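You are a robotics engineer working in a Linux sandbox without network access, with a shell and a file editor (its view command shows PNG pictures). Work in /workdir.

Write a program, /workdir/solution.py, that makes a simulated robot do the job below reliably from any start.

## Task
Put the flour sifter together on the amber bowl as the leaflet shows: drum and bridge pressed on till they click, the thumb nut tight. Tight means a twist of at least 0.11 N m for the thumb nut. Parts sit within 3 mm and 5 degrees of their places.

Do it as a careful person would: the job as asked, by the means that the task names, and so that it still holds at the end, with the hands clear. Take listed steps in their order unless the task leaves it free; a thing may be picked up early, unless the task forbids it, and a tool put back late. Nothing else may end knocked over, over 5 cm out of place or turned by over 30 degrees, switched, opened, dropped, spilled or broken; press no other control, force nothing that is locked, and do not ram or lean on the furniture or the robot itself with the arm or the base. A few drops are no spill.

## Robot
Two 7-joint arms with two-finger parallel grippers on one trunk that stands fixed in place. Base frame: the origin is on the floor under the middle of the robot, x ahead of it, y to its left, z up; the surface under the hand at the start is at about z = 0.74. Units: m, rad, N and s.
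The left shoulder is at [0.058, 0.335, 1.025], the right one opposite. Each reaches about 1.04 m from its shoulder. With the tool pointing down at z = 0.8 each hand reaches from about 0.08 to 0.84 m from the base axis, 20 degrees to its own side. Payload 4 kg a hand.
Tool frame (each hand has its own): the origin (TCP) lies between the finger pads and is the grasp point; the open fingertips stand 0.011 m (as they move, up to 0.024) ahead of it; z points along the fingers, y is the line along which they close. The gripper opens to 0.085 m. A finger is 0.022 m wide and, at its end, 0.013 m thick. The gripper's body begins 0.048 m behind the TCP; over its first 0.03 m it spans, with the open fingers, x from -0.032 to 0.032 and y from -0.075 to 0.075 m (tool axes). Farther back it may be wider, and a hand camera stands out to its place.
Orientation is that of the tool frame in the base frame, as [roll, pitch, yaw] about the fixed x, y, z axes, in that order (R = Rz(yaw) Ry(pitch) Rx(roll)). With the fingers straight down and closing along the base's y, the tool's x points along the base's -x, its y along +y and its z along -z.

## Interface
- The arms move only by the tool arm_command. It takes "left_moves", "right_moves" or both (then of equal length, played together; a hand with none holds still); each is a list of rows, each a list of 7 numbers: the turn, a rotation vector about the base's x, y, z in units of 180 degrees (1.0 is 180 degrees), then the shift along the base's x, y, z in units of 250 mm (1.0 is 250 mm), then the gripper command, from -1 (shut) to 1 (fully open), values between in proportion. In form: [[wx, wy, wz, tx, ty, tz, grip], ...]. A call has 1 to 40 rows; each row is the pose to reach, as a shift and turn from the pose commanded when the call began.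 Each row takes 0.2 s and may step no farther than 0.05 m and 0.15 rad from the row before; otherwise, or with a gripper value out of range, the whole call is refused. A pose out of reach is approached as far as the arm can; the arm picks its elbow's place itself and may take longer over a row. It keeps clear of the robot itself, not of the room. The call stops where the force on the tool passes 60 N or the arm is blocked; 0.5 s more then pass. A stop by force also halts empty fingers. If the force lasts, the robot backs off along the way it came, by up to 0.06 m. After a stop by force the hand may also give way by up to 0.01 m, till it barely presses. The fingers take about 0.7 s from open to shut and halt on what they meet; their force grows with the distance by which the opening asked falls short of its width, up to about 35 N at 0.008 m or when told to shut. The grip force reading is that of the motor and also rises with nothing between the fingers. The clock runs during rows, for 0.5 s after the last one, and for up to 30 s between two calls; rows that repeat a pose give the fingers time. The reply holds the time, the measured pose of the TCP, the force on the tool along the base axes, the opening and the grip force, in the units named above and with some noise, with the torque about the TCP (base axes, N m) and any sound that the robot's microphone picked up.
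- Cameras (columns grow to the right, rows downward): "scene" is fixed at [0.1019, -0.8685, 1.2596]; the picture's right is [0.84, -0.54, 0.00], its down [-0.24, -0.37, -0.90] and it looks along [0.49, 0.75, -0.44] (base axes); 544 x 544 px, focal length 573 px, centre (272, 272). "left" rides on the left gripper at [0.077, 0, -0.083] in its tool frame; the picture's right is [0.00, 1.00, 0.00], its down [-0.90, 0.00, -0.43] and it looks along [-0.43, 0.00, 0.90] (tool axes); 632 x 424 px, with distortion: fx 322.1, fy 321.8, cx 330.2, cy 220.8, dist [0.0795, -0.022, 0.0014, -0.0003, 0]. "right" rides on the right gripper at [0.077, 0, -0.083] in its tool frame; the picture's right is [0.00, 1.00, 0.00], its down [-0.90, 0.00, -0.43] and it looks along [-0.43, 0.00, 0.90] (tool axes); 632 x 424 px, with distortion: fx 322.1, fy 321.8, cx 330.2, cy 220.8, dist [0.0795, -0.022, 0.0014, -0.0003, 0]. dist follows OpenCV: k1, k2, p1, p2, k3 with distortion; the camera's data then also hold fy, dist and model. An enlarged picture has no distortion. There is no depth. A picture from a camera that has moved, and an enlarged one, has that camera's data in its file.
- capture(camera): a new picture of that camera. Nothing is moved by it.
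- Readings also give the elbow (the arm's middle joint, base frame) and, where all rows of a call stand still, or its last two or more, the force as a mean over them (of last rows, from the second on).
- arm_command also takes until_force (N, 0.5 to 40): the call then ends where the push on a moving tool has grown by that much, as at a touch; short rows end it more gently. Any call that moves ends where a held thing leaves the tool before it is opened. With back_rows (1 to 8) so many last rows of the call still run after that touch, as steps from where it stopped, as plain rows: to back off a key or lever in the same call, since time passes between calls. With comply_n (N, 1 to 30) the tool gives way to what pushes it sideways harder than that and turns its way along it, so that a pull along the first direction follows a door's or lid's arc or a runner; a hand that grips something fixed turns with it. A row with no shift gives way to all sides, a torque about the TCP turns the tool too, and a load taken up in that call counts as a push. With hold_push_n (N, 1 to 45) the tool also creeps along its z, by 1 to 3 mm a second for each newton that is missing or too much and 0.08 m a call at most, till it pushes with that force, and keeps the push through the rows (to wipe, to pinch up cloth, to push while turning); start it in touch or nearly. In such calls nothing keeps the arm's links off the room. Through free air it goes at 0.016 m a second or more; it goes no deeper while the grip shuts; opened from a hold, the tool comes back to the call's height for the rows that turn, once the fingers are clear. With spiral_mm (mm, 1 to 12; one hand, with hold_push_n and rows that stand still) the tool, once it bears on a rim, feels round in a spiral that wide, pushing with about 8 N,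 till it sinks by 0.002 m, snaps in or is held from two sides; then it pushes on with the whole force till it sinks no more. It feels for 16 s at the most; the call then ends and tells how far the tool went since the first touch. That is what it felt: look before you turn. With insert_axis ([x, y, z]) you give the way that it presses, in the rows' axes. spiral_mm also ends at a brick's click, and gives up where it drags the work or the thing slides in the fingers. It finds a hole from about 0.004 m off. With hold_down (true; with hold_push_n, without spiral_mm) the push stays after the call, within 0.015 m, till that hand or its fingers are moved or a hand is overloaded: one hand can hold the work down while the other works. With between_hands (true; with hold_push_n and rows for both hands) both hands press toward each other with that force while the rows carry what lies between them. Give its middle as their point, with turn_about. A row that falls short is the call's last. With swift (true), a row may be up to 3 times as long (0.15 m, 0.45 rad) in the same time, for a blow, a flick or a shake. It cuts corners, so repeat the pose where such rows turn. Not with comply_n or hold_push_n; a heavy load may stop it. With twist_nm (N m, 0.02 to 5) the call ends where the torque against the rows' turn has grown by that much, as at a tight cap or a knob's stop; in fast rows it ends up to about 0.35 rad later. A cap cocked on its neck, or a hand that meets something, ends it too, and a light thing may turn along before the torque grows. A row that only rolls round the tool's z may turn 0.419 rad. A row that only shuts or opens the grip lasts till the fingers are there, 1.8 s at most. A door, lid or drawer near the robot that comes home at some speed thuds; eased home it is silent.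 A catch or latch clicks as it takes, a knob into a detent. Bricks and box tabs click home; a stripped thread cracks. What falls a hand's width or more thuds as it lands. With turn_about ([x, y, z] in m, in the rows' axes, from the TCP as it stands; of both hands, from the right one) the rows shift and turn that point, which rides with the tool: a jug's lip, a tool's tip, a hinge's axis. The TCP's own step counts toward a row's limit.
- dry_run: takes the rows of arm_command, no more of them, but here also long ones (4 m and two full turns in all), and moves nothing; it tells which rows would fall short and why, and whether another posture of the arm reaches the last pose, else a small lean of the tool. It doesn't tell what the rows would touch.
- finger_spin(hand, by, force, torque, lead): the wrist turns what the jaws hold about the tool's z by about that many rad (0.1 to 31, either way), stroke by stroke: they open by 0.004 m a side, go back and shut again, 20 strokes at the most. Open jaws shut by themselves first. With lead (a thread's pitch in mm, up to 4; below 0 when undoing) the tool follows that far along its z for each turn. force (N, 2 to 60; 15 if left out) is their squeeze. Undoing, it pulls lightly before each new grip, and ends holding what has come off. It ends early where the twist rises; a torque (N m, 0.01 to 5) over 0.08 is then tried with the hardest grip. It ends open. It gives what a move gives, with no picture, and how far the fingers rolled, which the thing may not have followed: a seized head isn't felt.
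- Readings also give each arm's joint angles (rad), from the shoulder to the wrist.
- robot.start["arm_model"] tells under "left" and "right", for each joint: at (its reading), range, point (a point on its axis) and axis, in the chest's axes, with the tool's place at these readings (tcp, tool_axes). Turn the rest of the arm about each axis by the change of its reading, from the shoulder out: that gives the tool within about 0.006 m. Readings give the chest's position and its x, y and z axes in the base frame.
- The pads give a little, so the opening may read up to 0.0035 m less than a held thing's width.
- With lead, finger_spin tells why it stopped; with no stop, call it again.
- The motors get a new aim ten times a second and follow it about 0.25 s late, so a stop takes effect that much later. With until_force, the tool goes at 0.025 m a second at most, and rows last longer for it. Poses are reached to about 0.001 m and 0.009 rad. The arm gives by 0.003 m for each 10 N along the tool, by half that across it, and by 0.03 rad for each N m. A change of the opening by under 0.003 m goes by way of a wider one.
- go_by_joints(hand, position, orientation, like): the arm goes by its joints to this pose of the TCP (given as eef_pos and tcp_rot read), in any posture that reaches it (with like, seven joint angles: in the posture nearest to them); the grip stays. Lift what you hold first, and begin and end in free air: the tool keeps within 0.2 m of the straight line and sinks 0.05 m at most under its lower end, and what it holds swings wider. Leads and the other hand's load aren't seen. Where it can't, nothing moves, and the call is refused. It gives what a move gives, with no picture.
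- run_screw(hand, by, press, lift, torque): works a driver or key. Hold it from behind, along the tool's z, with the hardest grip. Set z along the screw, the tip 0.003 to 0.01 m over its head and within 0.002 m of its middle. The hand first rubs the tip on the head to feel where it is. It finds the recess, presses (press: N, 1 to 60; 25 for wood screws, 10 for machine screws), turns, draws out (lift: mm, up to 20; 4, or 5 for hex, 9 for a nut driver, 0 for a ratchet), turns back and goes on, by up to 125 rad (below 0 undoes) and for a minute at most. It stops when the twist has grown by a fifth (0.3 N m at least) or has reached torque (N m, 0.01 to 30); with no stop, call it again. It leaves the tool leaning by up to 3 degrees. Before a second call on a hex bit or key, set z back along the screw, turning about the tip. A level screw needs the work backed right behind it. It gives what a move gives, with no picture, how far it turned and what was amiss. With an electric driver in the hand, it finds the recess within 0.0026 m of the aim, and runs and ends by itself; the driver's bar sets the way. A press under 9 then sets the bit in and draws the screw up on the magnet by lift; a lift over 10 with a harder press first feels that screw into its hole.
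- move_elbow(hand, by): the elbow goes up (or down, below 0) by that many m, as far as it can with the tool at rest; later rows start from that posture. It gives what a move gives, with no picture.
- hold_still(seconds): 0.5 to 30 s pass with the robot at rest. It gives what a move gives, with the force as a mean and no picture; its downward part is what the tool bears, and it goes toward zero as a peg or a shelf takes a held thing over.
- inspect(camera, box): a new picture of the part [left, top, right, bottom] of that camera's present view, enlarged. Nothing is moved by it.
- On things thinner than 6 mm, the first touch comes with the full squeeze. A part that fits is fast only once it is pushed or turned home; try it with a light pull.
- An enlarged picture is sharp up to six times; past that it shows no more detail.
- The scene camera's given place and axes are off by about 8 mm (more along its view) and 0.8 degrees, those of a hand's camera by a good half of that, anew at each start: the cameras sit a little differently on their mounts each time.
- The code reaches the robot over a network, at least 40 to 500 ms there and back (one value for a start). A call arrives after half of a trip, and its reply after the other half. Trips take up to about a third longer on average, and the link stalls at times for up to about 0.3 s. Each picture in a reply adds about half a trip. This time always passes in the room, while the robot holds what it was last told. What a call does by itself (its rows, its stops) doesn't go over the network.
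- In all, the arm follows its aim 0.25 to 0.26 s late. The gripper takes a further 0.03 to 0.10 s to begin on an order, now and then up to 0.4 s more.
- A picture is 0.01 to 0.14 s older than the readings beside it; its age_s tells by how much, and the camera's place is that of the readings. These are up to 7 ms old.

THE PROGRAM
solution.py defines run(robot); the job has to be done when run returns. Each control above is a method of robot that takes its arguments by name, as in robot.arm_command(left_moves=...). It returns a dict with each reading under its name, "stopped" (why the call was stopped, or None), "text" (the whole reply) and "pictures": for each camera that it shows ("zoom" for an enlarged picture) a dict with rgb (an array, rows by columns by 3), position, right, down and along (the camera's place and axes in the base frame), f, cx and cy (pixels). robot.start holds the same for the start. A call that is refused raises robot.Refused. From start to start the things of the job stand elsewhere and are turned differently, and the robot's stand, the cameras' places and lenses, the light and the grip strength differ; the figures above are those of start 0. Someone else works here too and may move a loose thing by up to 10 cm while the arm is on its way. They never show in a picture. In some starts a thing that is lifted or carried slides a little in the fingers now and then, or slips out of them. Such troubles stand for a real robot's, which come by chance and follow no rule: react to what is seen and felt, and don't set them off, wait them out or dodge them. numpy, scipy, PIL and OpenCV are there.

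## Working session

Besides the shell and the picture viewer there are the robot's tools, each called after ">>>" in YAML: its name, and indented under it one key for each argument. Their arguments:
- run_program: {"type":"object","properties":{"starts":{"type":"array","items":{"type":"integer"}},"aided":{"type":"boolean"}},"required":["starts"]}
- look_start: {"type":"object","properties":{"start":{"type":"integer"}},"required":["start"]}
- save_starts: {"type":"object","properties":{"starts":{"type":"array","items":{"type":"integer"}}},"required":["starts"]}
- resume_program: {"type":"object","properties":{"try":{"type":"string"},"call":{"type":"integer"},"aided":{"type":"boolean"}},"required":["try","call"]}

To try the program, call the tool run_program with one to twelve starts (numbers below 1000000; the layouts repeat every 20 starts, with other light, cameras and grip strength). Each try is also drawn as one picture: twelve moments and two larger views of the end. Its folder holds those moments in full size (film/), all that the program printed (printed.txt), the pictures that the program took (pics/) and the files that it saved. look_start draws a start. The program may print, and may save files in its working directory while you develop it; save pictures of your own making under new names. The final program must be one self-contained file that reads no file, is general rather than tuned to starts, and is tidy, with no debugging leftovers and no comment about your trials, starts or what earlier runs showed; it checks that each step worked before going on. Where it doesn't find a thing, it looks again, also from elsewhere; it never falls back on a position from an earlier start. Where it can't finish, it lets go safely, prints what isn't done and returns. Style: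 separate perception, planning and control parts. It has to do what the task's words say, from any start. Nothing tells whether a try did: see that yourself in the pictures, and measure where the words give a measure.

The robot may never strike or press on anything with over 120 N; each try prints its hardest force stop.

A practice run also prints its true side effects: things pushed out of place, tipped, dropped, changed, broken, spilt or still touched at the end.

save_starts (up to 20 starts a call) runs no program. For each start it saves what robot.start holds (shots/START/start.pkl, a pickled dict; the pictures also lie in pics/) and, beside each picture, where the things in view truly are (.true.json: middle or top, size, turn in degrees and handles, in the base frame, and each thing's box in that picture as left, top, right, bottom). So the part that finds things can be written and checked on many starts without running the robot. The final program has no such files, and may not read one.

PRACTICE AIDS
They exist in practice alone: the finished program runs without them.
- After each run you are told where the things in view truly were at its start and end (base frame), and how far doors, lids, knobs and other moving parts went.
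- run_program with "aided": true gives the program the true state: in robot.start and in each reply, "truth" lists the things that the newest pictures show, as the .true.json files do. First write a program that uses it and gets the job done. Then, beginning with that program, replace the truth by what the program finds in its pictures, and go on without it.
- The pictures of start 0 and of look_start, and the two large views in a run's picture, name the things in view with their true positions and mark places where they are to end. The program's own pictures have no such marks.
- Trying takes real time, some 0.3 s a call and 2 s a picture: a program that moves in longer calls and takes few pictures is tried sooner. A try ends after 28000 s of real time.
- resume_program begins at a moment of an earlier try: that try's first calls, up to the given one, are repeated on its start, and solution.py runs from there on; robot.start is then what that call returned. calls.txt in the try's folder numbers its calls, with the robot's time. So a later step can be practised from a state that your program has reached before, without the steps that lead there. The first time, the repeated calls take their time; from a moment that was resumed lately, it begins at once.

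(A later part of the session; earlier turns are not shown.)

```bash
cd /workdir; ls; ls dev dev/src; wc -l dev/src/*; cat dev/build.sh
```

```text
__pycache__
dev
pics
runs
shots
solution.py
start0
dev:
a.txt
b.txt
ba.py
build.sh
cal1.py
dims.py
e1.py
e10.py
e11.py
e12.py
e13.py
e14.py
e15.py
e16.py
e17.py
e2.py
e3.py
e4.py
e5.py
e6.py
e7.py
e8.py
e9.py
ed.py
fk.py
geo9c.pkl
hi.py
hook.py
lib0.py
m9.pkl
mont.py
o.sh
p1.py
p2.py
p3.py
p4.py
prof.py
res.py
s.sh
slips.py
sm.py
src
src_030
src_035
t_513.py
t_ba.py
t_cal.py
t_cond.py
t_ct.py
t_elbow.py
t_face.py
t_face2.py
t_face3.py
t_nut.py
t_nut2.py
t_search.py
t_survey.py
t_tip.py
t_tip2.py
tl.py
truth20.py

dev/src:
0_head.py
1_geometry.py
2_perception.py
3_planning.py
4_control.py
5_job.py
   17 dev/src/0_head.py
  289 dev/src/1_geometry.py
  405 dev/src/2_perception.py
  286 dev/src/3_planning.py
  193 dev/src/4_control.py
  567 dev/src/5_job.py
 1757 total
#!/bin/bash
cd /workdir
case "$1" in
 final) cat dev/src/*.py > solution.py;;
 dev) cat dev/src/*.py dev/hook.py > solution.py;;
 *) cat dev/src/*.py dev/$1.py dev/hook.py > solution.py;;
esac
python3 -m py_compile solution.py && wc -l solution.py
```

```bash
cd /workdir; cat dev/src/0_head.py dev/src/1_*.py
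```

```text
"""Assemble the flour sifter on the amber bowl.

The file has five parts: geometry (shapes of the parts and of the hand), perception (finding
and measuring parts with the hand cameras), planning (choosing hands, grasps and postures),
control (moving one arm) and the job itself (the leaflet's steps, each with its check).
Poses are 4 x 4 matrices in the base frame. Shapes are written in mm and stored in m.
"""
import re
from collections import Counter, namedtuple
from contextlib import contextmanager, suppress
from itertools import dropwhile, islice, product

import cv2
import numpy as np
from scipy.optimize import least_squares
from scipy.spatial.transform import Rotation

# ======================================================================================
# Geometry
# ======================================================================================

MM = 1e-3
DEG = np.pi / 180
TABLE = 0.74
TRAY_FLOOR = 4 * MM
TRAY_RIM = 12 * MM


def shift(x=0.0, y=0.0, z=0.0):
    pose = np.eye(4)
    pose[:3, 3] = x, y, z
    return pose


def turn(x=0.0, y=0.0, z=0.0):
    pose = np.eye(4)
    pose[:3, :3] = Rotation.from_rotvec([x, y, z]).as_matrix()
    return pose


def twist(six):
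    return shift(*six[:3]) @ turn(*six[3:])


def inverse(pose):
    return np.linalg.inv(pose)


def carry(pose, points):
    return np.asarray(points) @ pose[:3, :3].T + pose[:3, 3]


def place_of(pose):
    return pose[:3, 3].copy()


def yaw_of(pose):
    return np.arctan2(pose[1, 0], pose[0, 0])


def tilt_of(pose):
    return np.arccos(np.clip(pose[2, 2], -1, 1))


def tipped(pose):
    return tilt_of(pose) > 30 * DEG


def upright(place, yaw=0.0):
    return shift(*place) @ turn(z=yaw)


def rotation_between(start, end):
    return Rotation.from_matrix(end[:3, :3] @ start[:3, :3].T).as_rotvec()


def wrap(angle, period=2 * np.pi):
    return (angle + period / 2) % period - period / 2


def apart(first, second):
    """Horizontal distance between two poses."""
    return np.linalg.norm(first[:2, 3] - second[:2, 3])


DOWN = turn(y=np.pi)
CAMERA_TILT = 25.5 * DEG
CAMERA_IN_TOOL = shift(76.9 * MM, 0, -83.3 * MM) @ turn(y=-CAMERA_TILT) @ turn(z=np.pi / 2)


def corner_distance(*excess):
    outside = np.sqrt(sum(np.maximum(e, 0) ** 2 for e in excess))
    return outside + np.minimum(np.maximum.reduce(excess), 0)


class Tube:
    """An upright tube, or a rod if its inner radius is 0."""

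    def __init__(self, inner, outer, low, high, x=0):
        self.inner = inner * MM if inner else -1.0
        self.outer, self.low, self.high, self.x = outer * MM, low * MM, high * MM, x * MM

    def distance(self, points):
        radius, z = np.hypot(points[..., 0] - self.x, points[..., 1]), points[..., 2]
        return corner_distance(np.maximum(radius - self.outer, self.inner - radius),
                               np.maximum(self.low - z, z - self.high))


class Block:
    """A box given by its ranges along x, y and z."""

    def __init__(self, *ranges):
        self.low, self.high = np.sort(ranges).T * MM

    def distance(self, points):
        excess = np.maximum(self.low - points, points - self.high)
        return corner_distance(*np.moveaxis(excess, -1, 0))

    def grid(self, spacing):
        axes = [np.linspace(a, b, int((b - a) / spacing) + 2) for a, b in zip(self.low, self.high)]
        return np.stack(np.meshgrid(*axes), -1).reshape(-1, 3)


def arc(radius, z, start=0, end=360, x=0):
    angles = np.linspace(start, end, max(int(abs(end - start) / 2), 8) + 1) * DEG
    return np.column_stack([x + radius * np.cos(angles), radius * np.sin(angles),
                            np.full(len(angles), z)])


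def line(*corners):
    return np.array(corners, float)


def with_turns(curves, count):
    """The curves and their copies, turned evenly about z."""
    return [carry(turn(z=2 * np.pi * k / count), curve) for k in range(count) for curve in curves]


def sample_curves(curves, spacing):
    """Evenly spaced points on polylines (mm), and the unit tangents there."""
    points, tangents = [], []
    for curve in curves:
        run = np.r_[0, np.cumsum(np.linalg.norm(np.diff(curve, axis=0), axis=1))]
        count = max(int(run[-1] / spacing), 2)
        at = (np.arange(count) + 0.5) * run[-1] / count
        before, after = (np.column_stack([np.interp(at + d, run, c) for c in curve.T])
                         for d in (-0.1, 0.1))
        points.append((before + after) / 2 * MM)
        tangents.append((after - before) / np.linalg.norm(after - before, axis=1)[:, None])
    return np.vstack(points), np.vstack(tangents)


def unobstructed(eye, points, distance):
    """Which points are seen from the eye, past a volume given by its distance function."""
    rays = eye - points
    rays /= np.linalg.norm(rays, axis=1)[:, None]
    steps = np.r_[np.arange(0.7, 12, 1.2), np.arange(12, 130, 2.2)] * MM
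    probes = (points[:, None] + steps[:, None] * rays[:, None]).astype(np.float32)
    return distance(probes).min(1) > -0.2 * MM


class Shape:
    """What is known of a thing. Its origin is the middle of its foot, z points up.

    solids, cuts: its volume. edges: its sharp edges. rounds: tubes whose flanks show as outlines.
    outline: the edges at about one height by which it is searched for. period: its symmetry
    about z (0 if round).
    """

    def __init__(self, name, colour, period, solids, outline=(), edges=(), rounds=(), cuts=(),
                 spacing=2.0):
        self.name, self.colour, self.period = name, colour, period
        self.solids, self.cuts, self.rounds = solids, cuts, rounds
        self.outline, self.spacing = outline, spacing
        self.points, self.tangents = sample_curves([*outline, *edges], spacing)
        self.middle = (self.points.min(0) + self.points.max(0)) / 2
        self.radius = np.linalg.norm(self.points[:, :2], axis=1).max()
        self.height = max(np.max(solid.high if isinstance(solid, Tube) else solid.high[2])
                          for solid in solids)

    def distance(self, points):
        gap = np.minimum.reduce([solid.distance(points) for solid in self.solids])
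        return np.maximum.reduce([gap, *(-cut.distance(points) for cut in self.cuts)])

    def edges_from(self, eye):
        """Edge points and tangents for an eye at this place in the shape's frame."""
        points, tangents = [self.points], [self.tangents]
        for tube in self.rounds:
            away = eye[:2] - (tube.x, 0)
            if np.linalg.norm(away) < 1.5 * tube.outer:
                continue
            heights = np.arange(tube.low, tube.high, self.spacing * MM)
            for side in (-1, 1):
                angle = np.arctan2(away[1], away[0]) + side * np.arccos(
                    tube.outer / np.linalg.norm(away))
                foot = tube.x + tube.outer * np.cos(angle), tube.outer * np.sin(angle), 0
                points.append(foot + np.outer(heights, (0, 0, 1)))
                tangents.append(np.tile((0.0, 0.0, 1.0), (len(heights), 1)))
        return np.vstack(points), np.vstack(tangents)

    def plan(self, rest):
        """Points and tangents of the level edges that show from above, at this resting pose."""
        if not tipped(rest):
            return sample_curves(self.outline, 1.0)
        eye = carry(inverse(rest), (0, 0, 1))
        points, tangents = self.edges_from(eye)
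        shown = (abs(tangents @ rest[2, :3]) < 0.6) & unobstructed(eye, points, self.distance)
        return carry(rest, points[shown]), tangents[shown] @ rest[:3, :3].T


BOWL = Shape(
    "bowl", "amber", 0, [Tube(57, 60, 0, 60)],
    outline=[arc(60, 60)], edges=[arc(57, 60)], rounds=[Tube(0, 60, 3, 58)], spacing=2.5)

COLLAR = Shape(
    "collar", "blue", 0, [Tube(60.6, 64.3, 10, 25.5), Tube(50, 64, 10, 13), Tube(50, 56, 1, 10)],
    outline=[arc(64.4, 26.75)],
    edges=[arc(49.92, 13), arc(60.5, 25.5), arc(64.4, 10.3)], spacing=2.5)

MESH = Shape(
    "mesh disc", "grey", 0, [Tube(0, 60, 0, 2.5), Tube(0, 6, 0, 18)],
    outline=[arc(60.2, 2.5), arc(52.6, 2.7)], rounds=[Tube(0, 6, 5, 18)], spacing=2.0)

DRUM = Shape(
    "drum", "blue", 2 * np.pi, [Tube(56.5, 60, 0, 62), Block((-4.2, 4.2), (59, 95), (50, 57)),
                                Block((-4.2, 4.2), (88, 95), (19, 57))],
    cuts=[Block((-70, 70), (-10.5, 10.5), (54.4, 70))],
    outline=with_turns([arc(59.92, 62, 10.1, 169.9), arc(56.5, 62, 10.7, 169.3)], 2)
    + [line((x, 62, 54), (x, 84, 54)) for x in (-4.4, 4.4)],
    edges=with_turns([line((59.1, y, 55), (59.1, y, 62), (55.5, y, 62), (55.5, y, 55))
                      for y in (-10.5, 10.5)] + [arc(r, 54.4, -10, 10) for r in (56.5, 60)], 2)
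    + [arc(59.9, 1.2), arc(56.6, 0.7)], rounds=[Tube(0, 60, 3, 55)], spacing=2.5)
HANDLE = np.linspace((0, 70, 54), (0, 92, 52), 8) * MM  # along the top of the drum's handle

PADDLE = Shape(
    "paddle", "white", np.pi / 2,
    [Tube(0, 10.5, 0, 20), Tube(0, 5, 0, 71), Block((-3.5, 3.5), (-3.5, 3.5), (70, 81)),
     Tube(0, 2.8, 80, 91), Block((-52, 52), (-1.4, 1.4), (1, 12.5)),
     Block((-1.4, 1.4), (-52, 52), (1, 12.5))],
    outline=with_turns([line((12, -1.4, 12.5), (52, -1.4, 12.5), (52, 1.4, 12.5),
                             (12, 1.4, 12.5))], 4),
    edges=with_turns([line((12, y, 1), (52, y, 1), (52, y, 12)) for y in (-1.4, 1.4)], 4)
    + [arc(10.4, 20.7), arc(5, 71)],
    rounds=[Tube(0, 10.5, 2, 20), Tube(0, 5, 26, 71), Tube(0, 2.9, 82, 90)], spacing=1.5)

BRIDGE = Shape(
    "bridge", "white", np.pi,
    [Block((-66, 66), (-10, 10), (7.4, 13.7)), Tube(0, 14, 7.4, 21),
     Block((-66, -62), (-10, 10), (0, 8)), Block((62, 66), (-10, 10), (0, 8))],
    cuts=[Tube(0, 5.4, 0, 30)],
    outline=with_turns([line((11, -10, 13.9), (66, -10, 13.9), (66, 10, 13.9), (11, 10, 13.9))], 2),
    edges=with_turns([line((11, y, 7.4), (62, y, 7.4), (62, y, 0), (66, y, 0), (66, y, 13))
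                      for y in (-10, 10)] + [line((66, -10, 0), (66, 10, 0))], 2)
    + [arc(14.05, 21.4), arc(5.55, 22)], rounds=[Tube(0, 14, 8, 21)], spacing=1.5)

CRANK_THROW = 50 * MM
CRANK = Shape(
    "crank", "red", 2 * np.pi,
    [Block((0, 50), (-10, 10), (0, 10)), Tube(0, 10, 0, 10), Tube(0, 9.4, 0, 10, x=50),
     Tube(0, 9, 10, 34, x=50), Tube(0, 5, 30, 37, x=50)],
    cuts=[Block((-3.9, 3.9), (-3.9, 3.9), (-1, 11))],
    outline=[line((0, y, 10), (48, y, 10)) for y in (-10, 10)] + [arc(10, 10, 90, 270)]
    + with_turns([line((3.9, -3.9, 10), (3.9, 3.9, 10))], 4),
    edges=[line((0, y, 0), (48, y, 0)) for y in (-10, 10)] + [arc(10, 0, 90, 270)]
    + [arc(9.8, z, -80, 80, x=50) for z in (0, 10)],
    rounds=[Tube(0, 9, 15, 33, x=50)], spacing=1.0)

COUNTERSINK = 4.35  # radius of the bore's mouth in the nut's foot
NUT = Shape(
    "thumb nut", "black", 0, [Tube(3.3, 12.6, 2, 12), Tube(3.4, 11, 0, 13.7)],
    outline=[arc(12.95, 12), arc(3.4, 13.6)],
    edges=[arc(11, 14), arc(12.95, 2), arc(COUNTERSINK, 0)],
    rounds=[Tube(0, 13, 3, 12)], spacing=0.7)

# How the small parts may come to lie when they fall.
STANDING = np.eye(4)
TIPPED = {CRANK: [shift(z=10 * MM) @ turn(x=angle * DEG) for angle in (92, -92, 62, -62)],
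          NUT: [shift(z=13 * MM) @ turn(x=90 * DEG) @ shift(z=-7 * MM)]}
END_OVER_END = shift(z=14 * MM) @ turn(x=np.pi)  # the nut upside down

TRAY = Shape(
    "tray", "grey", np.pi, [Block((-170, 170), (-140, 140), (0, 12))],
    cuts=[Block((-161, 161), (-131, 131), (4, 20))],
    outline=with_turns([line((170, -122, 10), (170, 122, 10)),
                        line((-152, 140, 10), (152, 140, 10))], 2), spacing=5.0)

FULL_OPENING = 0.085


def finger_length(width):
    """How far the fingertips stand ahead of the TCP at this opening."""
    return np.interp(width, [0, 0.03, 0.05, 0.07, 0.085], [0.024, 0.0235, 0.021, 0.0165, 0.011])


def hand_blocks(width):
    """The hand at this opening, in the tool's frame: first the two fingers, then the rest."""
    half, tip = width / 2 / MM, finger_length(width) / MM
    fingers = [Block((-11, 11), (s * half, s * (half + 13)), (tip - 40, tip)) for s in (-1, 1)]
    links = [Block((-18, 18), (s * (half - 1), s * (half + 32)), (tip - 58, tip - 39))
             for s in (-1, 1)]
    return fingers + links + [Block((-20, 20), (-76, 76), (-95, -34)),
                              Block((-58, 40), (-40, 40), (-340, -85)),
                              Block((40, 98), (-22, 22), (-125, -86)),
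                              Block((30, 76), (-46, 46), (-166, -134))]
```

```bash
cd /workdir; cat dev/src/2_*.py
```

```text
# ======================================================================================
# Perception
# ======================================================================================

Fit = namedtuple("Fit", "pose support colour")
Trace = namedtuple("Trace", "view points pixels normals response")
PROFILE_STEP = 0.5
INDEPENDENT_POINTS = 60
CLEAR_FIT = 0.82  # a merit that no other place or thing comes up to


def ramp(value, low, high):
    return np.clip((value - low) / (high - low), 0, 1)


def colour_share(colour, rgb, usual):
    """How well each pixel suits a part's colour, from 0 to 1; usual is the scene's brightness."""
    red, green, blue = np.moveaxis(rgb.astype(np.float32) + 8, -1, 0)
    light = (red + green + blue) / 3 / usual
    neutral = ramp(abs(red - blue) / np.maximum(red, blue), 0.42, 0.27)
    if colour == "blue":
        return ramp(1 - np.maximum(red, green) / blue, 0.12, 0.3)
    if colour == "red":
        return ramp(1 - green / red, 0.25, 0.45) * ramp((green - blue) / red, 0.2, 0.1)
    if colour == "amber":
        return ramp(1 - blue / red, 0.3, 0.55) * ramp((green - blue) / red, 0.03, 0.12)
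    if colour == "black":
        return neutral * ramp(light, 1.0, 0.65)
    if colour == "white":
        return neutral * ramp(light, 0.5, 0.95)
    return neutral


def gradients(rgb, blur):
    """Colour gradients along the columns and rows, relative to the brightness nearby."""
    image = cv2.GaussianBlur(rgb.astype(np.float32), (0, 0), blur)
    light = 2 * (cv2.GaussianBlur(image.mean(2), (0, 0), 4) + 20)[..., None]
    return [cv2.Sobel(image, -1, dx, 1 - dx, ksize=1) / light for dx in (1, 0)]


def look_up(image, pixels):
    pixels = pixels.astype(np.float32)
    return cv2.remap(image, pixels[..., 0], pixels[..., 1], cv2.INTER_LINEAR)


class View:
    """A picture of a hand camera; mount is how that camera sits off its stated place."""

    def __init__(self, picture, mount, width):
        self.rgb, self.mount = picture["rgb"], mount
        axes = np.column_stack([picture["right"], picture["down"], picture["along"]])
        self.stated = shift(*picture["position"]) @ turn(*Rotation.from_matrix(axes).as_rotvec())
        self.tool = self.stated @ inverse(CAMERA_IN_TOOL)
        self.focal = np.array([picture["f"], picture.get("fy", picture["f"])])
        self.centre = np.array([picture["cx"], picture["cy"]]) - 0.5
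        self.lens = picture.get("dist")
        self.hand = hand_blocks(width)[:5]
        self.usual = np.percentile(self.rgb.mean(2), 60) + 8
        self.slopes = gradients(self.rgb, 0.9)
        self.faint = max(0.012, 2.5 * np.median(np.linalg.norm(self.slopes[0], axis=2)))

    @property
    def camera(self):
        return self.stated @ self.mount

    def project(self, points, mount=None):
        seen = carry(inverse(self.camera if mount is None else self.stated @ mount), points)
        flat = seen[..., :2] / np.maximum(seen[..., 2:], 0.01)
        if self.lens is not None:
            k1, k2, p1, p2 = self.lens[:4]
            x, y = flat[..., 0], flat[..., 1]
            square = np.minimum(x * x + y * y, 2.0)
            flat = flat * (1 + k1 * square + k2 * square ** 2)[..., None] + np.stack(
                [2 * p1 * x * y + p2 * (square + 2 * x * x),
                 2 * p2 * x * y + p1 * (square + 2 * y * y)], -1)
        return flat * self.focal + self.centre

    def shares(self, colour, points):
        """How well the pixels at these points suit a colour."""
        return colour_share(colour, look_up(self.rgb, self.project(points)[None])[0], self.usual)

    def outside(self, *bodies):
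        """A mask of the picture without its border and these convex bodies, given as points."""
        mask = np.zeros(self.rgb.shape[:2], np.uint8)
        mask[3:-3, 3:-3] = 1
        for body in bodies:
            hull = cv2.convexHull(np.clip(self.project(body), -5000, 5000).astype(np.int32))
            cv2.fillConvexPoly(mask, hull, 0)
        return mask

    def sees(self, points, things):
        """Which points lie in the picture, hidden neither by the hand nor by (shape, pose)s."""
        eye, pixels = place_of(self.camera), self.project(points)
        seen = np.all((pixels > 3) & (pixels < np.array(self.rgb.shape[1::-1]) - 4), axis=1)
        volumes = [(shape.distance, pose) for shape, pose in things]
        volumes.append((lambda p: np.minimum.reduce([b.distance(p) for b in self.hand]) - MM,
                        self.tool))
        for distance, pose in volumes:
            if seen.any():
                back = inverse(pose)
                seen[seen] = unobstructed(carry(back, eye), carry(back, points[seen]), distance)
        return seen

    def pixels_per_metre(self, point):
        return self.focal[0] / carry(inverse(self.camera), point)[2]


def trace_edges(view, shape, pose, reach, others=()):
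    """Edge strength along the normal of each visible edge point, up to reach pixels each way."""
    points, tangents = shape.edges_from(carry(inverse(pose), place_of(view.camera)))
    points, tangents = carry(pose, points), tangents @ pose[:3, :3].T
    pixels = view.project(points)
    along = view.project(points + 0.1 * MM * tangents) - pixels
    length = np.linalg.norm(along, axis=1)
    keep = length > 0.03 * MM * view.pixels_per_metre(place_of(pose))
    keep[keep] = view.sees(points[keep], [(shape, pose), *others])
    if keep.sum() < 8:
        return None
    points, pixels, along = points[keep], pixels[keep], along[keep] / length[keep, None]
    normals = along[:, ::-1] * (1, -1)
    offsets = np.arange(-reach, reach + 0.1, PROFILE_STEP)
    probes = pixels[:, None] + offsets[:, None] * normals[:, None]
    du, dv = (sum(look_up(slope, probes + d * along[:, None]) for d in (-1.5, 0, 1.5)) / 3
              for slope in view.slopes)
    across, lengthwise = (np.linalg.norm(du * d[:, None, :1] + dv * d[:, None, 1:], axis=2)
                          for d in (normals, along))
    return Trace(view, points, pixels, normals, np.maximum(across - lengthwise, 0) / view.faint)


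def nearest_peaks(response):
    """For every place on each profile: where its nearest edge lies (px), and how clear it is."""
    before, here, after = response[:, :-2], response[:, 1:-1], response[:, 2:]
    around = cv2.dilate(response.astype(np.float32), np.ones((1, 9), np.uint8))[:, 1:-1]
    peak = (here > before) & (here >= after) & (here > 0.6) & (here > 0.4 * around)
    index = np.arange(here.shape[1])
    exact = index + 0.5 * (before - after) / np.minimum(before - 2 * here + after, -1e-9)
    left = np.maximum.accumulate(np.where(peak, index, -9999), axis=1)
    right = np.minimum.accumulate(np.where(peak, index, 9999)[:, ::-1], axis=1)[:, ::-1]
    pick = np.clip(np.where(index - left <= right - index, left, right), 0, index[-1])
    clarity = np.where(peak, here / (here + 1.5), 0)
    return ((np.take_along_axis(exact, pick, 1) - index[-1] / 2) * PROFILE_STEP,
            np.take_along_axis(clarity, pick, 1))


def best_step(traces, pivot, spread, pull, tries):
    """The twist about pivot that lays the traced points best on edges, and the share that do.

    spread is the twist's likely size; pull is the twist that leads back to the first guess.
    """
    rows, pitch = [], []
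    for trace in traces:
        local = carry(inverse(pivot), trace.points)
        moved = [trace.view.project(carry(pivot @ twist(d), local)) for d in np.eye(6) * 1e-4]
        rows.append(np.column_stack([((m - trace.pixels) * trace.normals).sum(1) for m in moved]))
    rates = np.vstack(rows) * 1e4 * spread
    where, clarity = nearest_peaks(np.vstack([trace.response for trace in traces]))
    each, middle = np.arange(len(rates)), (where.shape[1] - 1) / 2
    home = pull / np.maximum(spread, 1e-9)

    def misses(steps, width, points=each):
        offsets = steps @ rates[points].T
        at = np.clip(np.rint(offsets / PROFILE_STEP + middle), 0, 2 * middle).astype(int)
        miss = where[points, at] - offsets
        return miss, clarity[points, at] * np.exp(-0.5 * (miss / width) ** 2)

    def worth(steps, width, points=each):
        return misses(steps, width, points)[1].mean(1) - 0.002 * ((steps - home) ** 2).sum(1)

    steps, widths = np.zeros((1, 6)), [1.5, 1.0, 0.8, 0.8]
    if tries:
        wide = np.clip(np.median(np.linalg.norm(rates, axis=1)) / 5, 1.5, 6)
        steps = np.vstack([steps, np.random.default_rng(0).normal(size=(tries, 6)) * (spread > 0)])
        steps = steps[np.r_[0, np.argsort(-worth(steps, wide, each[::len(each) // 400 + 1]))[:40]]]
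        widths = [*np.geomspace(wide, 0.9, 8), 0.8, 0.8]
    for width in widths:
        miss, weight = misses(steps, width)
        weighted = weight[..., None] * rates * min(INDEPENDENT_POINTS / len(rates), 1)
        stiffness = weighted.transpose(0, 2, 1) @ rates + 2 * np.eye(6)
        drive = np.einsum("snk,sn->sk", weighted, miss) + 2 * (home - steps)
        steps = steps + np.linalg.solve(stiffness, drive[..., None])[..., 0]
    best = np.argmax(worth(steps, 0.9))
    support = np.mean(misses(steps[best:best + 1], 1.0)[1] > 0.2)
    return steps[best] * spread, support


def colour_match(shape, pose, views):
    """How far the pixels just inside a shape's edges have its colour."""
    inner = (shape.points[::3, None] + 1.2 * MM * np.vstack([np.eye(3), -np.eye(3)])).reshape(-1, 3)
    inner = inner[shape.distance(inner) < -0.3 * MM]
    points = carry(pose, np.vstack([inner, shape.points[::10]]))
    shares = np.hstack([view.shares(shape.colour, points)[view.sees(points, [])] for view in views])
    return shares.mean() if len(shares) else 0.0


def turn_to_handle(drum, views):
    """The drum's pose, turned so that its handle lies on blue pixels outside its wall's outline."""
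    poses = [drum @ turn(z=yaw * DEG) for yaw in range(0, 360, 2)]
    points = np.vstack([carry(pose, HANDLE) for pose in poses])
    wall = carry(drum, np.vstack([arc(65, 0), arc(65, 62)]) * MM)
    total, count = 0.0, 1.0
    for view in views:
        beside = look_up(view.outside(wall), view.project(points)[None])[0] > 0
        seen = view.sees(points, []) & beside
        total, count = total + seen * view.shares(DRUM.colour, points), count + seen
    scores = (total / count).reshape(len(poses), -1).mean(1)
    return poses[np.argmax(scores + np.roll(scores, 1) + np.roll(scores, -1))]


def fit_shape(shape, guess, views, spread, pivot=None, others=()):
    """The pose near guess at which a shape's edges lie best on those in the views.

    spread: how far it may be off, in mm along and degrees about the axes of pivot, which are
    upright unless given.
    """
    spread = np.array(spread) * np.repeat([MM, DEG], 3)
    if pivot is None:
        pivot = upright(place_of(guess), yaw_of(guess))
        spread[5] *= bool(shape.period) or tipped(guess)
    slack = 2.2 * (spread[:3].max() + spread[3:].max() * shape.radius)
    scale = max(view.pixels_per_metre(place_of(guess)) for view in views)
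    total, pose = np.zeros(6), guess
    for share, tries in ((1, 1500), (0.4, 300), (0, 0)):
        reach = int(np.clip(share * slack * scale, 5, 90))
        traces = [trace for view in views
                  if (trace := trace_edges(view, shape, pose, reach, others))]
        if not traces:
            return Fit(guess, 0.0, 0.0)
        step, support = best_step(traces, pivot, spread, -total, tries)
        total += step
        pose = pivot @ twist(total) @ inverse(pivot) @ guess
    return Fit(pose, support, colour_match(shape, pose, views))


def plan_fields(views, colour, corner, cells, cell, height):
    """Edge directions (as doubled angles) and colour on a level plane, averaged over the views."""
    xs, ys = (corner[k] + cell * np.arange(cells[k]) for k in (0, 1))
    plane = np.stack([*np.meshgrid(xs, ys), np.full((cells[1], cells[0]), height)], -1)
    total, count = np.zeros((cells[1], cells[0], 3), np.float32), 0
    for view in views:
        pixels = view.project(plane)
        free = look_up(view.outside(*(carry(view.tool, b.grid(1.0)) for b in view.hand)), pixels)
        shrink = cell * view.focal[0] / max(view.camera[2, 3] - height, 0.1)
        image = look_up(cv2.GaussianBlur(view.rgb, (0, 0), max(0.3, 0.35 * shrink)), pixels)
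        du, dv = gradients(image, 0.6)
        field = np.stack([(du * du - dv * dv).sum(2), 2 * (du * dv).sum(2)], -1)
        field /= np.linalg.norm(field, axis=2, keepdims=True) + 0.05 ** 2
        free = cv2.erode(free, np.ones((7, 7), np.uint8))
        total += np.dstack([field, colour_share(colour, image, view.usual)]) * free[..., None]
        count = count + free
    return total / np.maximum(count, 1)[..., None].astype(np.float32)


def search_shape(shape, views, middle, half_size, floor, rest=STANDING):
    """Poses of a shape that rests so on the floor of a rectangle, the likeliest first."""
    points, tangents = shape.plan(rest)
    radius = np.linalg.norm(points[:, :2], axis=1).max()
    cell = (3 if radius > 0.058 else 2) * MM
    half = int(radius / cell) + 3
    corner = np.asarray(middle[:2]) - half_size - half * cell
    cells = (2 * (np.asarray(half_size) * np.ones(2) / cell + half)).astype(int) + 1
    fields = plan_fields(views, shape.colour, corner, cells, cell, floor + np.median(points[:, 2]))
    fields = cv2.split(cv2.GaussianBlur(fields, (0, 0), 0.7))
    nearby = (points[:, None] + 1.2 * MM * np.vstack([np.eye(3), -np.eye(3)])).reshape(-1, 3)
    body = nearby[shape.distance(carry(inverse(rest), nearby - (0, 0, 1.6 * MM))) < 0]
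    lengthwise = abs(tangents[:, 0]) > abs(tangents[:, 1])

    def response(field, at, weights, yaw):
        kernel = np.zeros((2 * half + 1, 2 * half + 1), np.float32)
        column, row = np.rint(carry(turn(z=yaw), at)[:, :2] / cell).astype(int).T + half
        np.add.at(kernel, (row, column), weights / len(at))
        return cv2.filter2D(field, -1, kernel, borderType=cv2.BORDER_CONSTANT)

    def edge_score(chosen, yaw):
        doubled = 2 * (np.arctan2(tangents[chosen, 0], -tangents[chosen, 1]) + yaw)
        return np.maximum(response(fields[0], points[chosen], np.cos(doubled), yaw)
                          + response(fields[1], points[chosen], np.sin(doubled), yaw), 0.02)

    best, best_yaw = np.full(cells[::-1], -1.0), np.zeros(cells[::-1])
    period = 2 * np.pi if tipped(rest) else shape.period
    for yaw in np.arange(0, period + 1e-6, np.clip(1.5 * cell / radius, 0.03, 0.1)):
        score = (edge_score(lengthwise, yaw) ** lengthwise.mean()
                 * edge_score(~lengthwise, yaw) ** (1 - lengthwise.mean())
                 * (0.15 + 0.85 * response(fields[2], body, 1.0, yaw)))
        best_yaw[score > best] = yaw
        best = np.maximum(best, score)
    best, best_yaw = best[half:-half, half:-half], best_yaw[half:-half, half:-half]
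    while True:
        row, column = np.unravel_index(np.argmax(best), best.shape)
        place = corner + (np.array([column, row]) + half) * cell
        yield upright((*place, floor), best_yaw[row, column]) @ rest
        cv2.circle(best, (int(column), int(row)), int(0.6 * radius / cell), -1.0, -1)


def trusted(fit):
    return fit.support > 0.5 and fit.colour > 0.15


def merit(fit):
    return fit.support * min(fit.colour / 0.35, 1)


def doubt(guess):
    """How far a rough guess at a loose thing's pose may be off, as a spread for fit_shape."""
    return (4, 4, 2.5, 6, 3, 12) if tipped(guess) else (3, 3, 2, 2.5, 2.5, 4)


def fit_loose(shape, guess, views, others=()):
    """A fit near a rough guess; the drum's turn is first taken from its handle."""
    if shape is DRUM:
        guess = turn_to_handle(guess, views)
    return fit_shape(shape, guess, views, doubt(guess), others=others)


def find_standing(shape, views, middle, half_size, floor):
    """Fits of a standing shape at its likeliest places in a rectangle."""
    fits = []
    for pose in islice(search_shape(shape, views, middle, half_size, floor), 12):
        fits.append(fit_loose(shape, pose, views))
        if len(fits) > 2 and max(map(merit, fits)) > CLEAR_FIT:
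            break
    return fits


def find_fallen(shape, views, middle, floor):
    """The best fit of a small part near a place, whichever way it lies there."""
    poses = [pose for rest in (STANDING, *TIPPED[shape]) for pose in islice(
        search_shape(shape, views, middle, shape.radius + 0.005, floor, rest), 3)]
    return max((fit_loose(shape, pose, views) for pose in poses), key=merit)


def fit_askew(ring, guess, view):
    """A fit in a view whose camera may sit well off its stated place, above all along its axis."""
    fits = []
    for depth in (0, -14 * MM, 14 * MM):
        fits.append(fit_shape(ring, shift(*depth * view.camera[:3, 2]) @ guess, [view],
                              (7, 7, 6, 0.7, 0.7, 4)))
        if merit(fits[-1]) > 0.85:
            break
    return max(fits, key=merit)


def find_ring(views, middle, half_size):
    """The drum or the collar and its rough pose, in views of a camera not yet calibrated."""
    options = []
    for ring in (DRUM, COLLAR):
        pose = next(search_shape(ring, views, middle, half_size, TABLE + 2 * MM))
        if ring is DRUM:
            pose = turn_to_handle(pose, views)
        fits = sorted((fit_askew(ring, pose, view) for view in views), key=merit)[-3:]
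        place = np.median([place_of(fit.pose) for fit in fits], axis=0)
        options.append((sum(map(merit, fits)), ring, upright(place, yaw_of(fits[-1].pose))))
    return max(options, key=lambda option: option[0])[1:]


def fit_held(part, guess, view):
    """A part in the fingers: still about where it was gripped, or where it has slid to."""
    still, slid = (fit_shape(part, guess, [view], spread, pivot=view.tool)
                   for spread in ((0.8, 0.8, 0.3, 0.4, 0.4, 1), (3, 1, 4, 2, 6, 3)))
    return still if still.support > slid.support - 0.05 else slid


def wrong_way_round(nut, view):
    """Whether the nut's top is where this pose has its foot, which shows by the countersink."""
    sees_top = carry(inverse(nut), place_of(view.camera))[2] > NUT.middle[2]

    def edge_strength(radius):
        pixels = view.project(carry(nut, arc(radius, 13.8 * sees_top) * MM))[None]
        return np.median(np.linalg.norm([look_up(s, pixels)[0] for s in view.slopes], axis=(0, 2)))

    return sees_top == (edge_strength(COUNTERSINK) > 2.5 * edge_strength(COUNTERSINK + 1.5))


def solve_mount(sightings):
    """A camera's mount, from (view, place) sightings of one point that stands still.

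    Also gives that point, and the largest miss as a multiple of what is usual.
    """
    seen = [carry(inverse(view.camera), point) for view, point in sightings]
    usual = np.array([0.4, 0.4, 0.8]) * MM

    def misses(x):
        return np.concatenate([(carry(inverse(view.stated @ twist(x[:6])), x[6:]) - point) / usual
                               for (view, _), point in zip(sightings, seen)]
                              + [x[:3] / np.array([4, 4, 8]) / MM, x[3:6] / (0.5 * DEG)])

    x = least_squares(misses, np.r_[np.zeros(6), sightings[0][1]], loss="soft_l1", x_scale=MM).x
    return twist(x[:6]), x[6:], abs(misses(x)[:-6]).max()


def find_mount(ring, pose, views):
    """A camera's mount, from its views of a ring at about this pose; None if they disagree."""
    centre = 0, 0, 0.7 * ring.height
    for _ in range(2):
        fits = [fit_askew(ring, pose, view) for view in views]
        sightings = [(view, carry(fit.pose, centre)) for view, fit in zip(views, fits)
                     if trusted(fit)]
        if len(sightings) < len(views) - 1:
            return None
        mount, point, miss = solve_mount(sightings)
        pose = shift(*point - carry(pose, centre)) @ pose
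        for view in views:
            view.mount = mount
    return mount if miss < 4 else None
```

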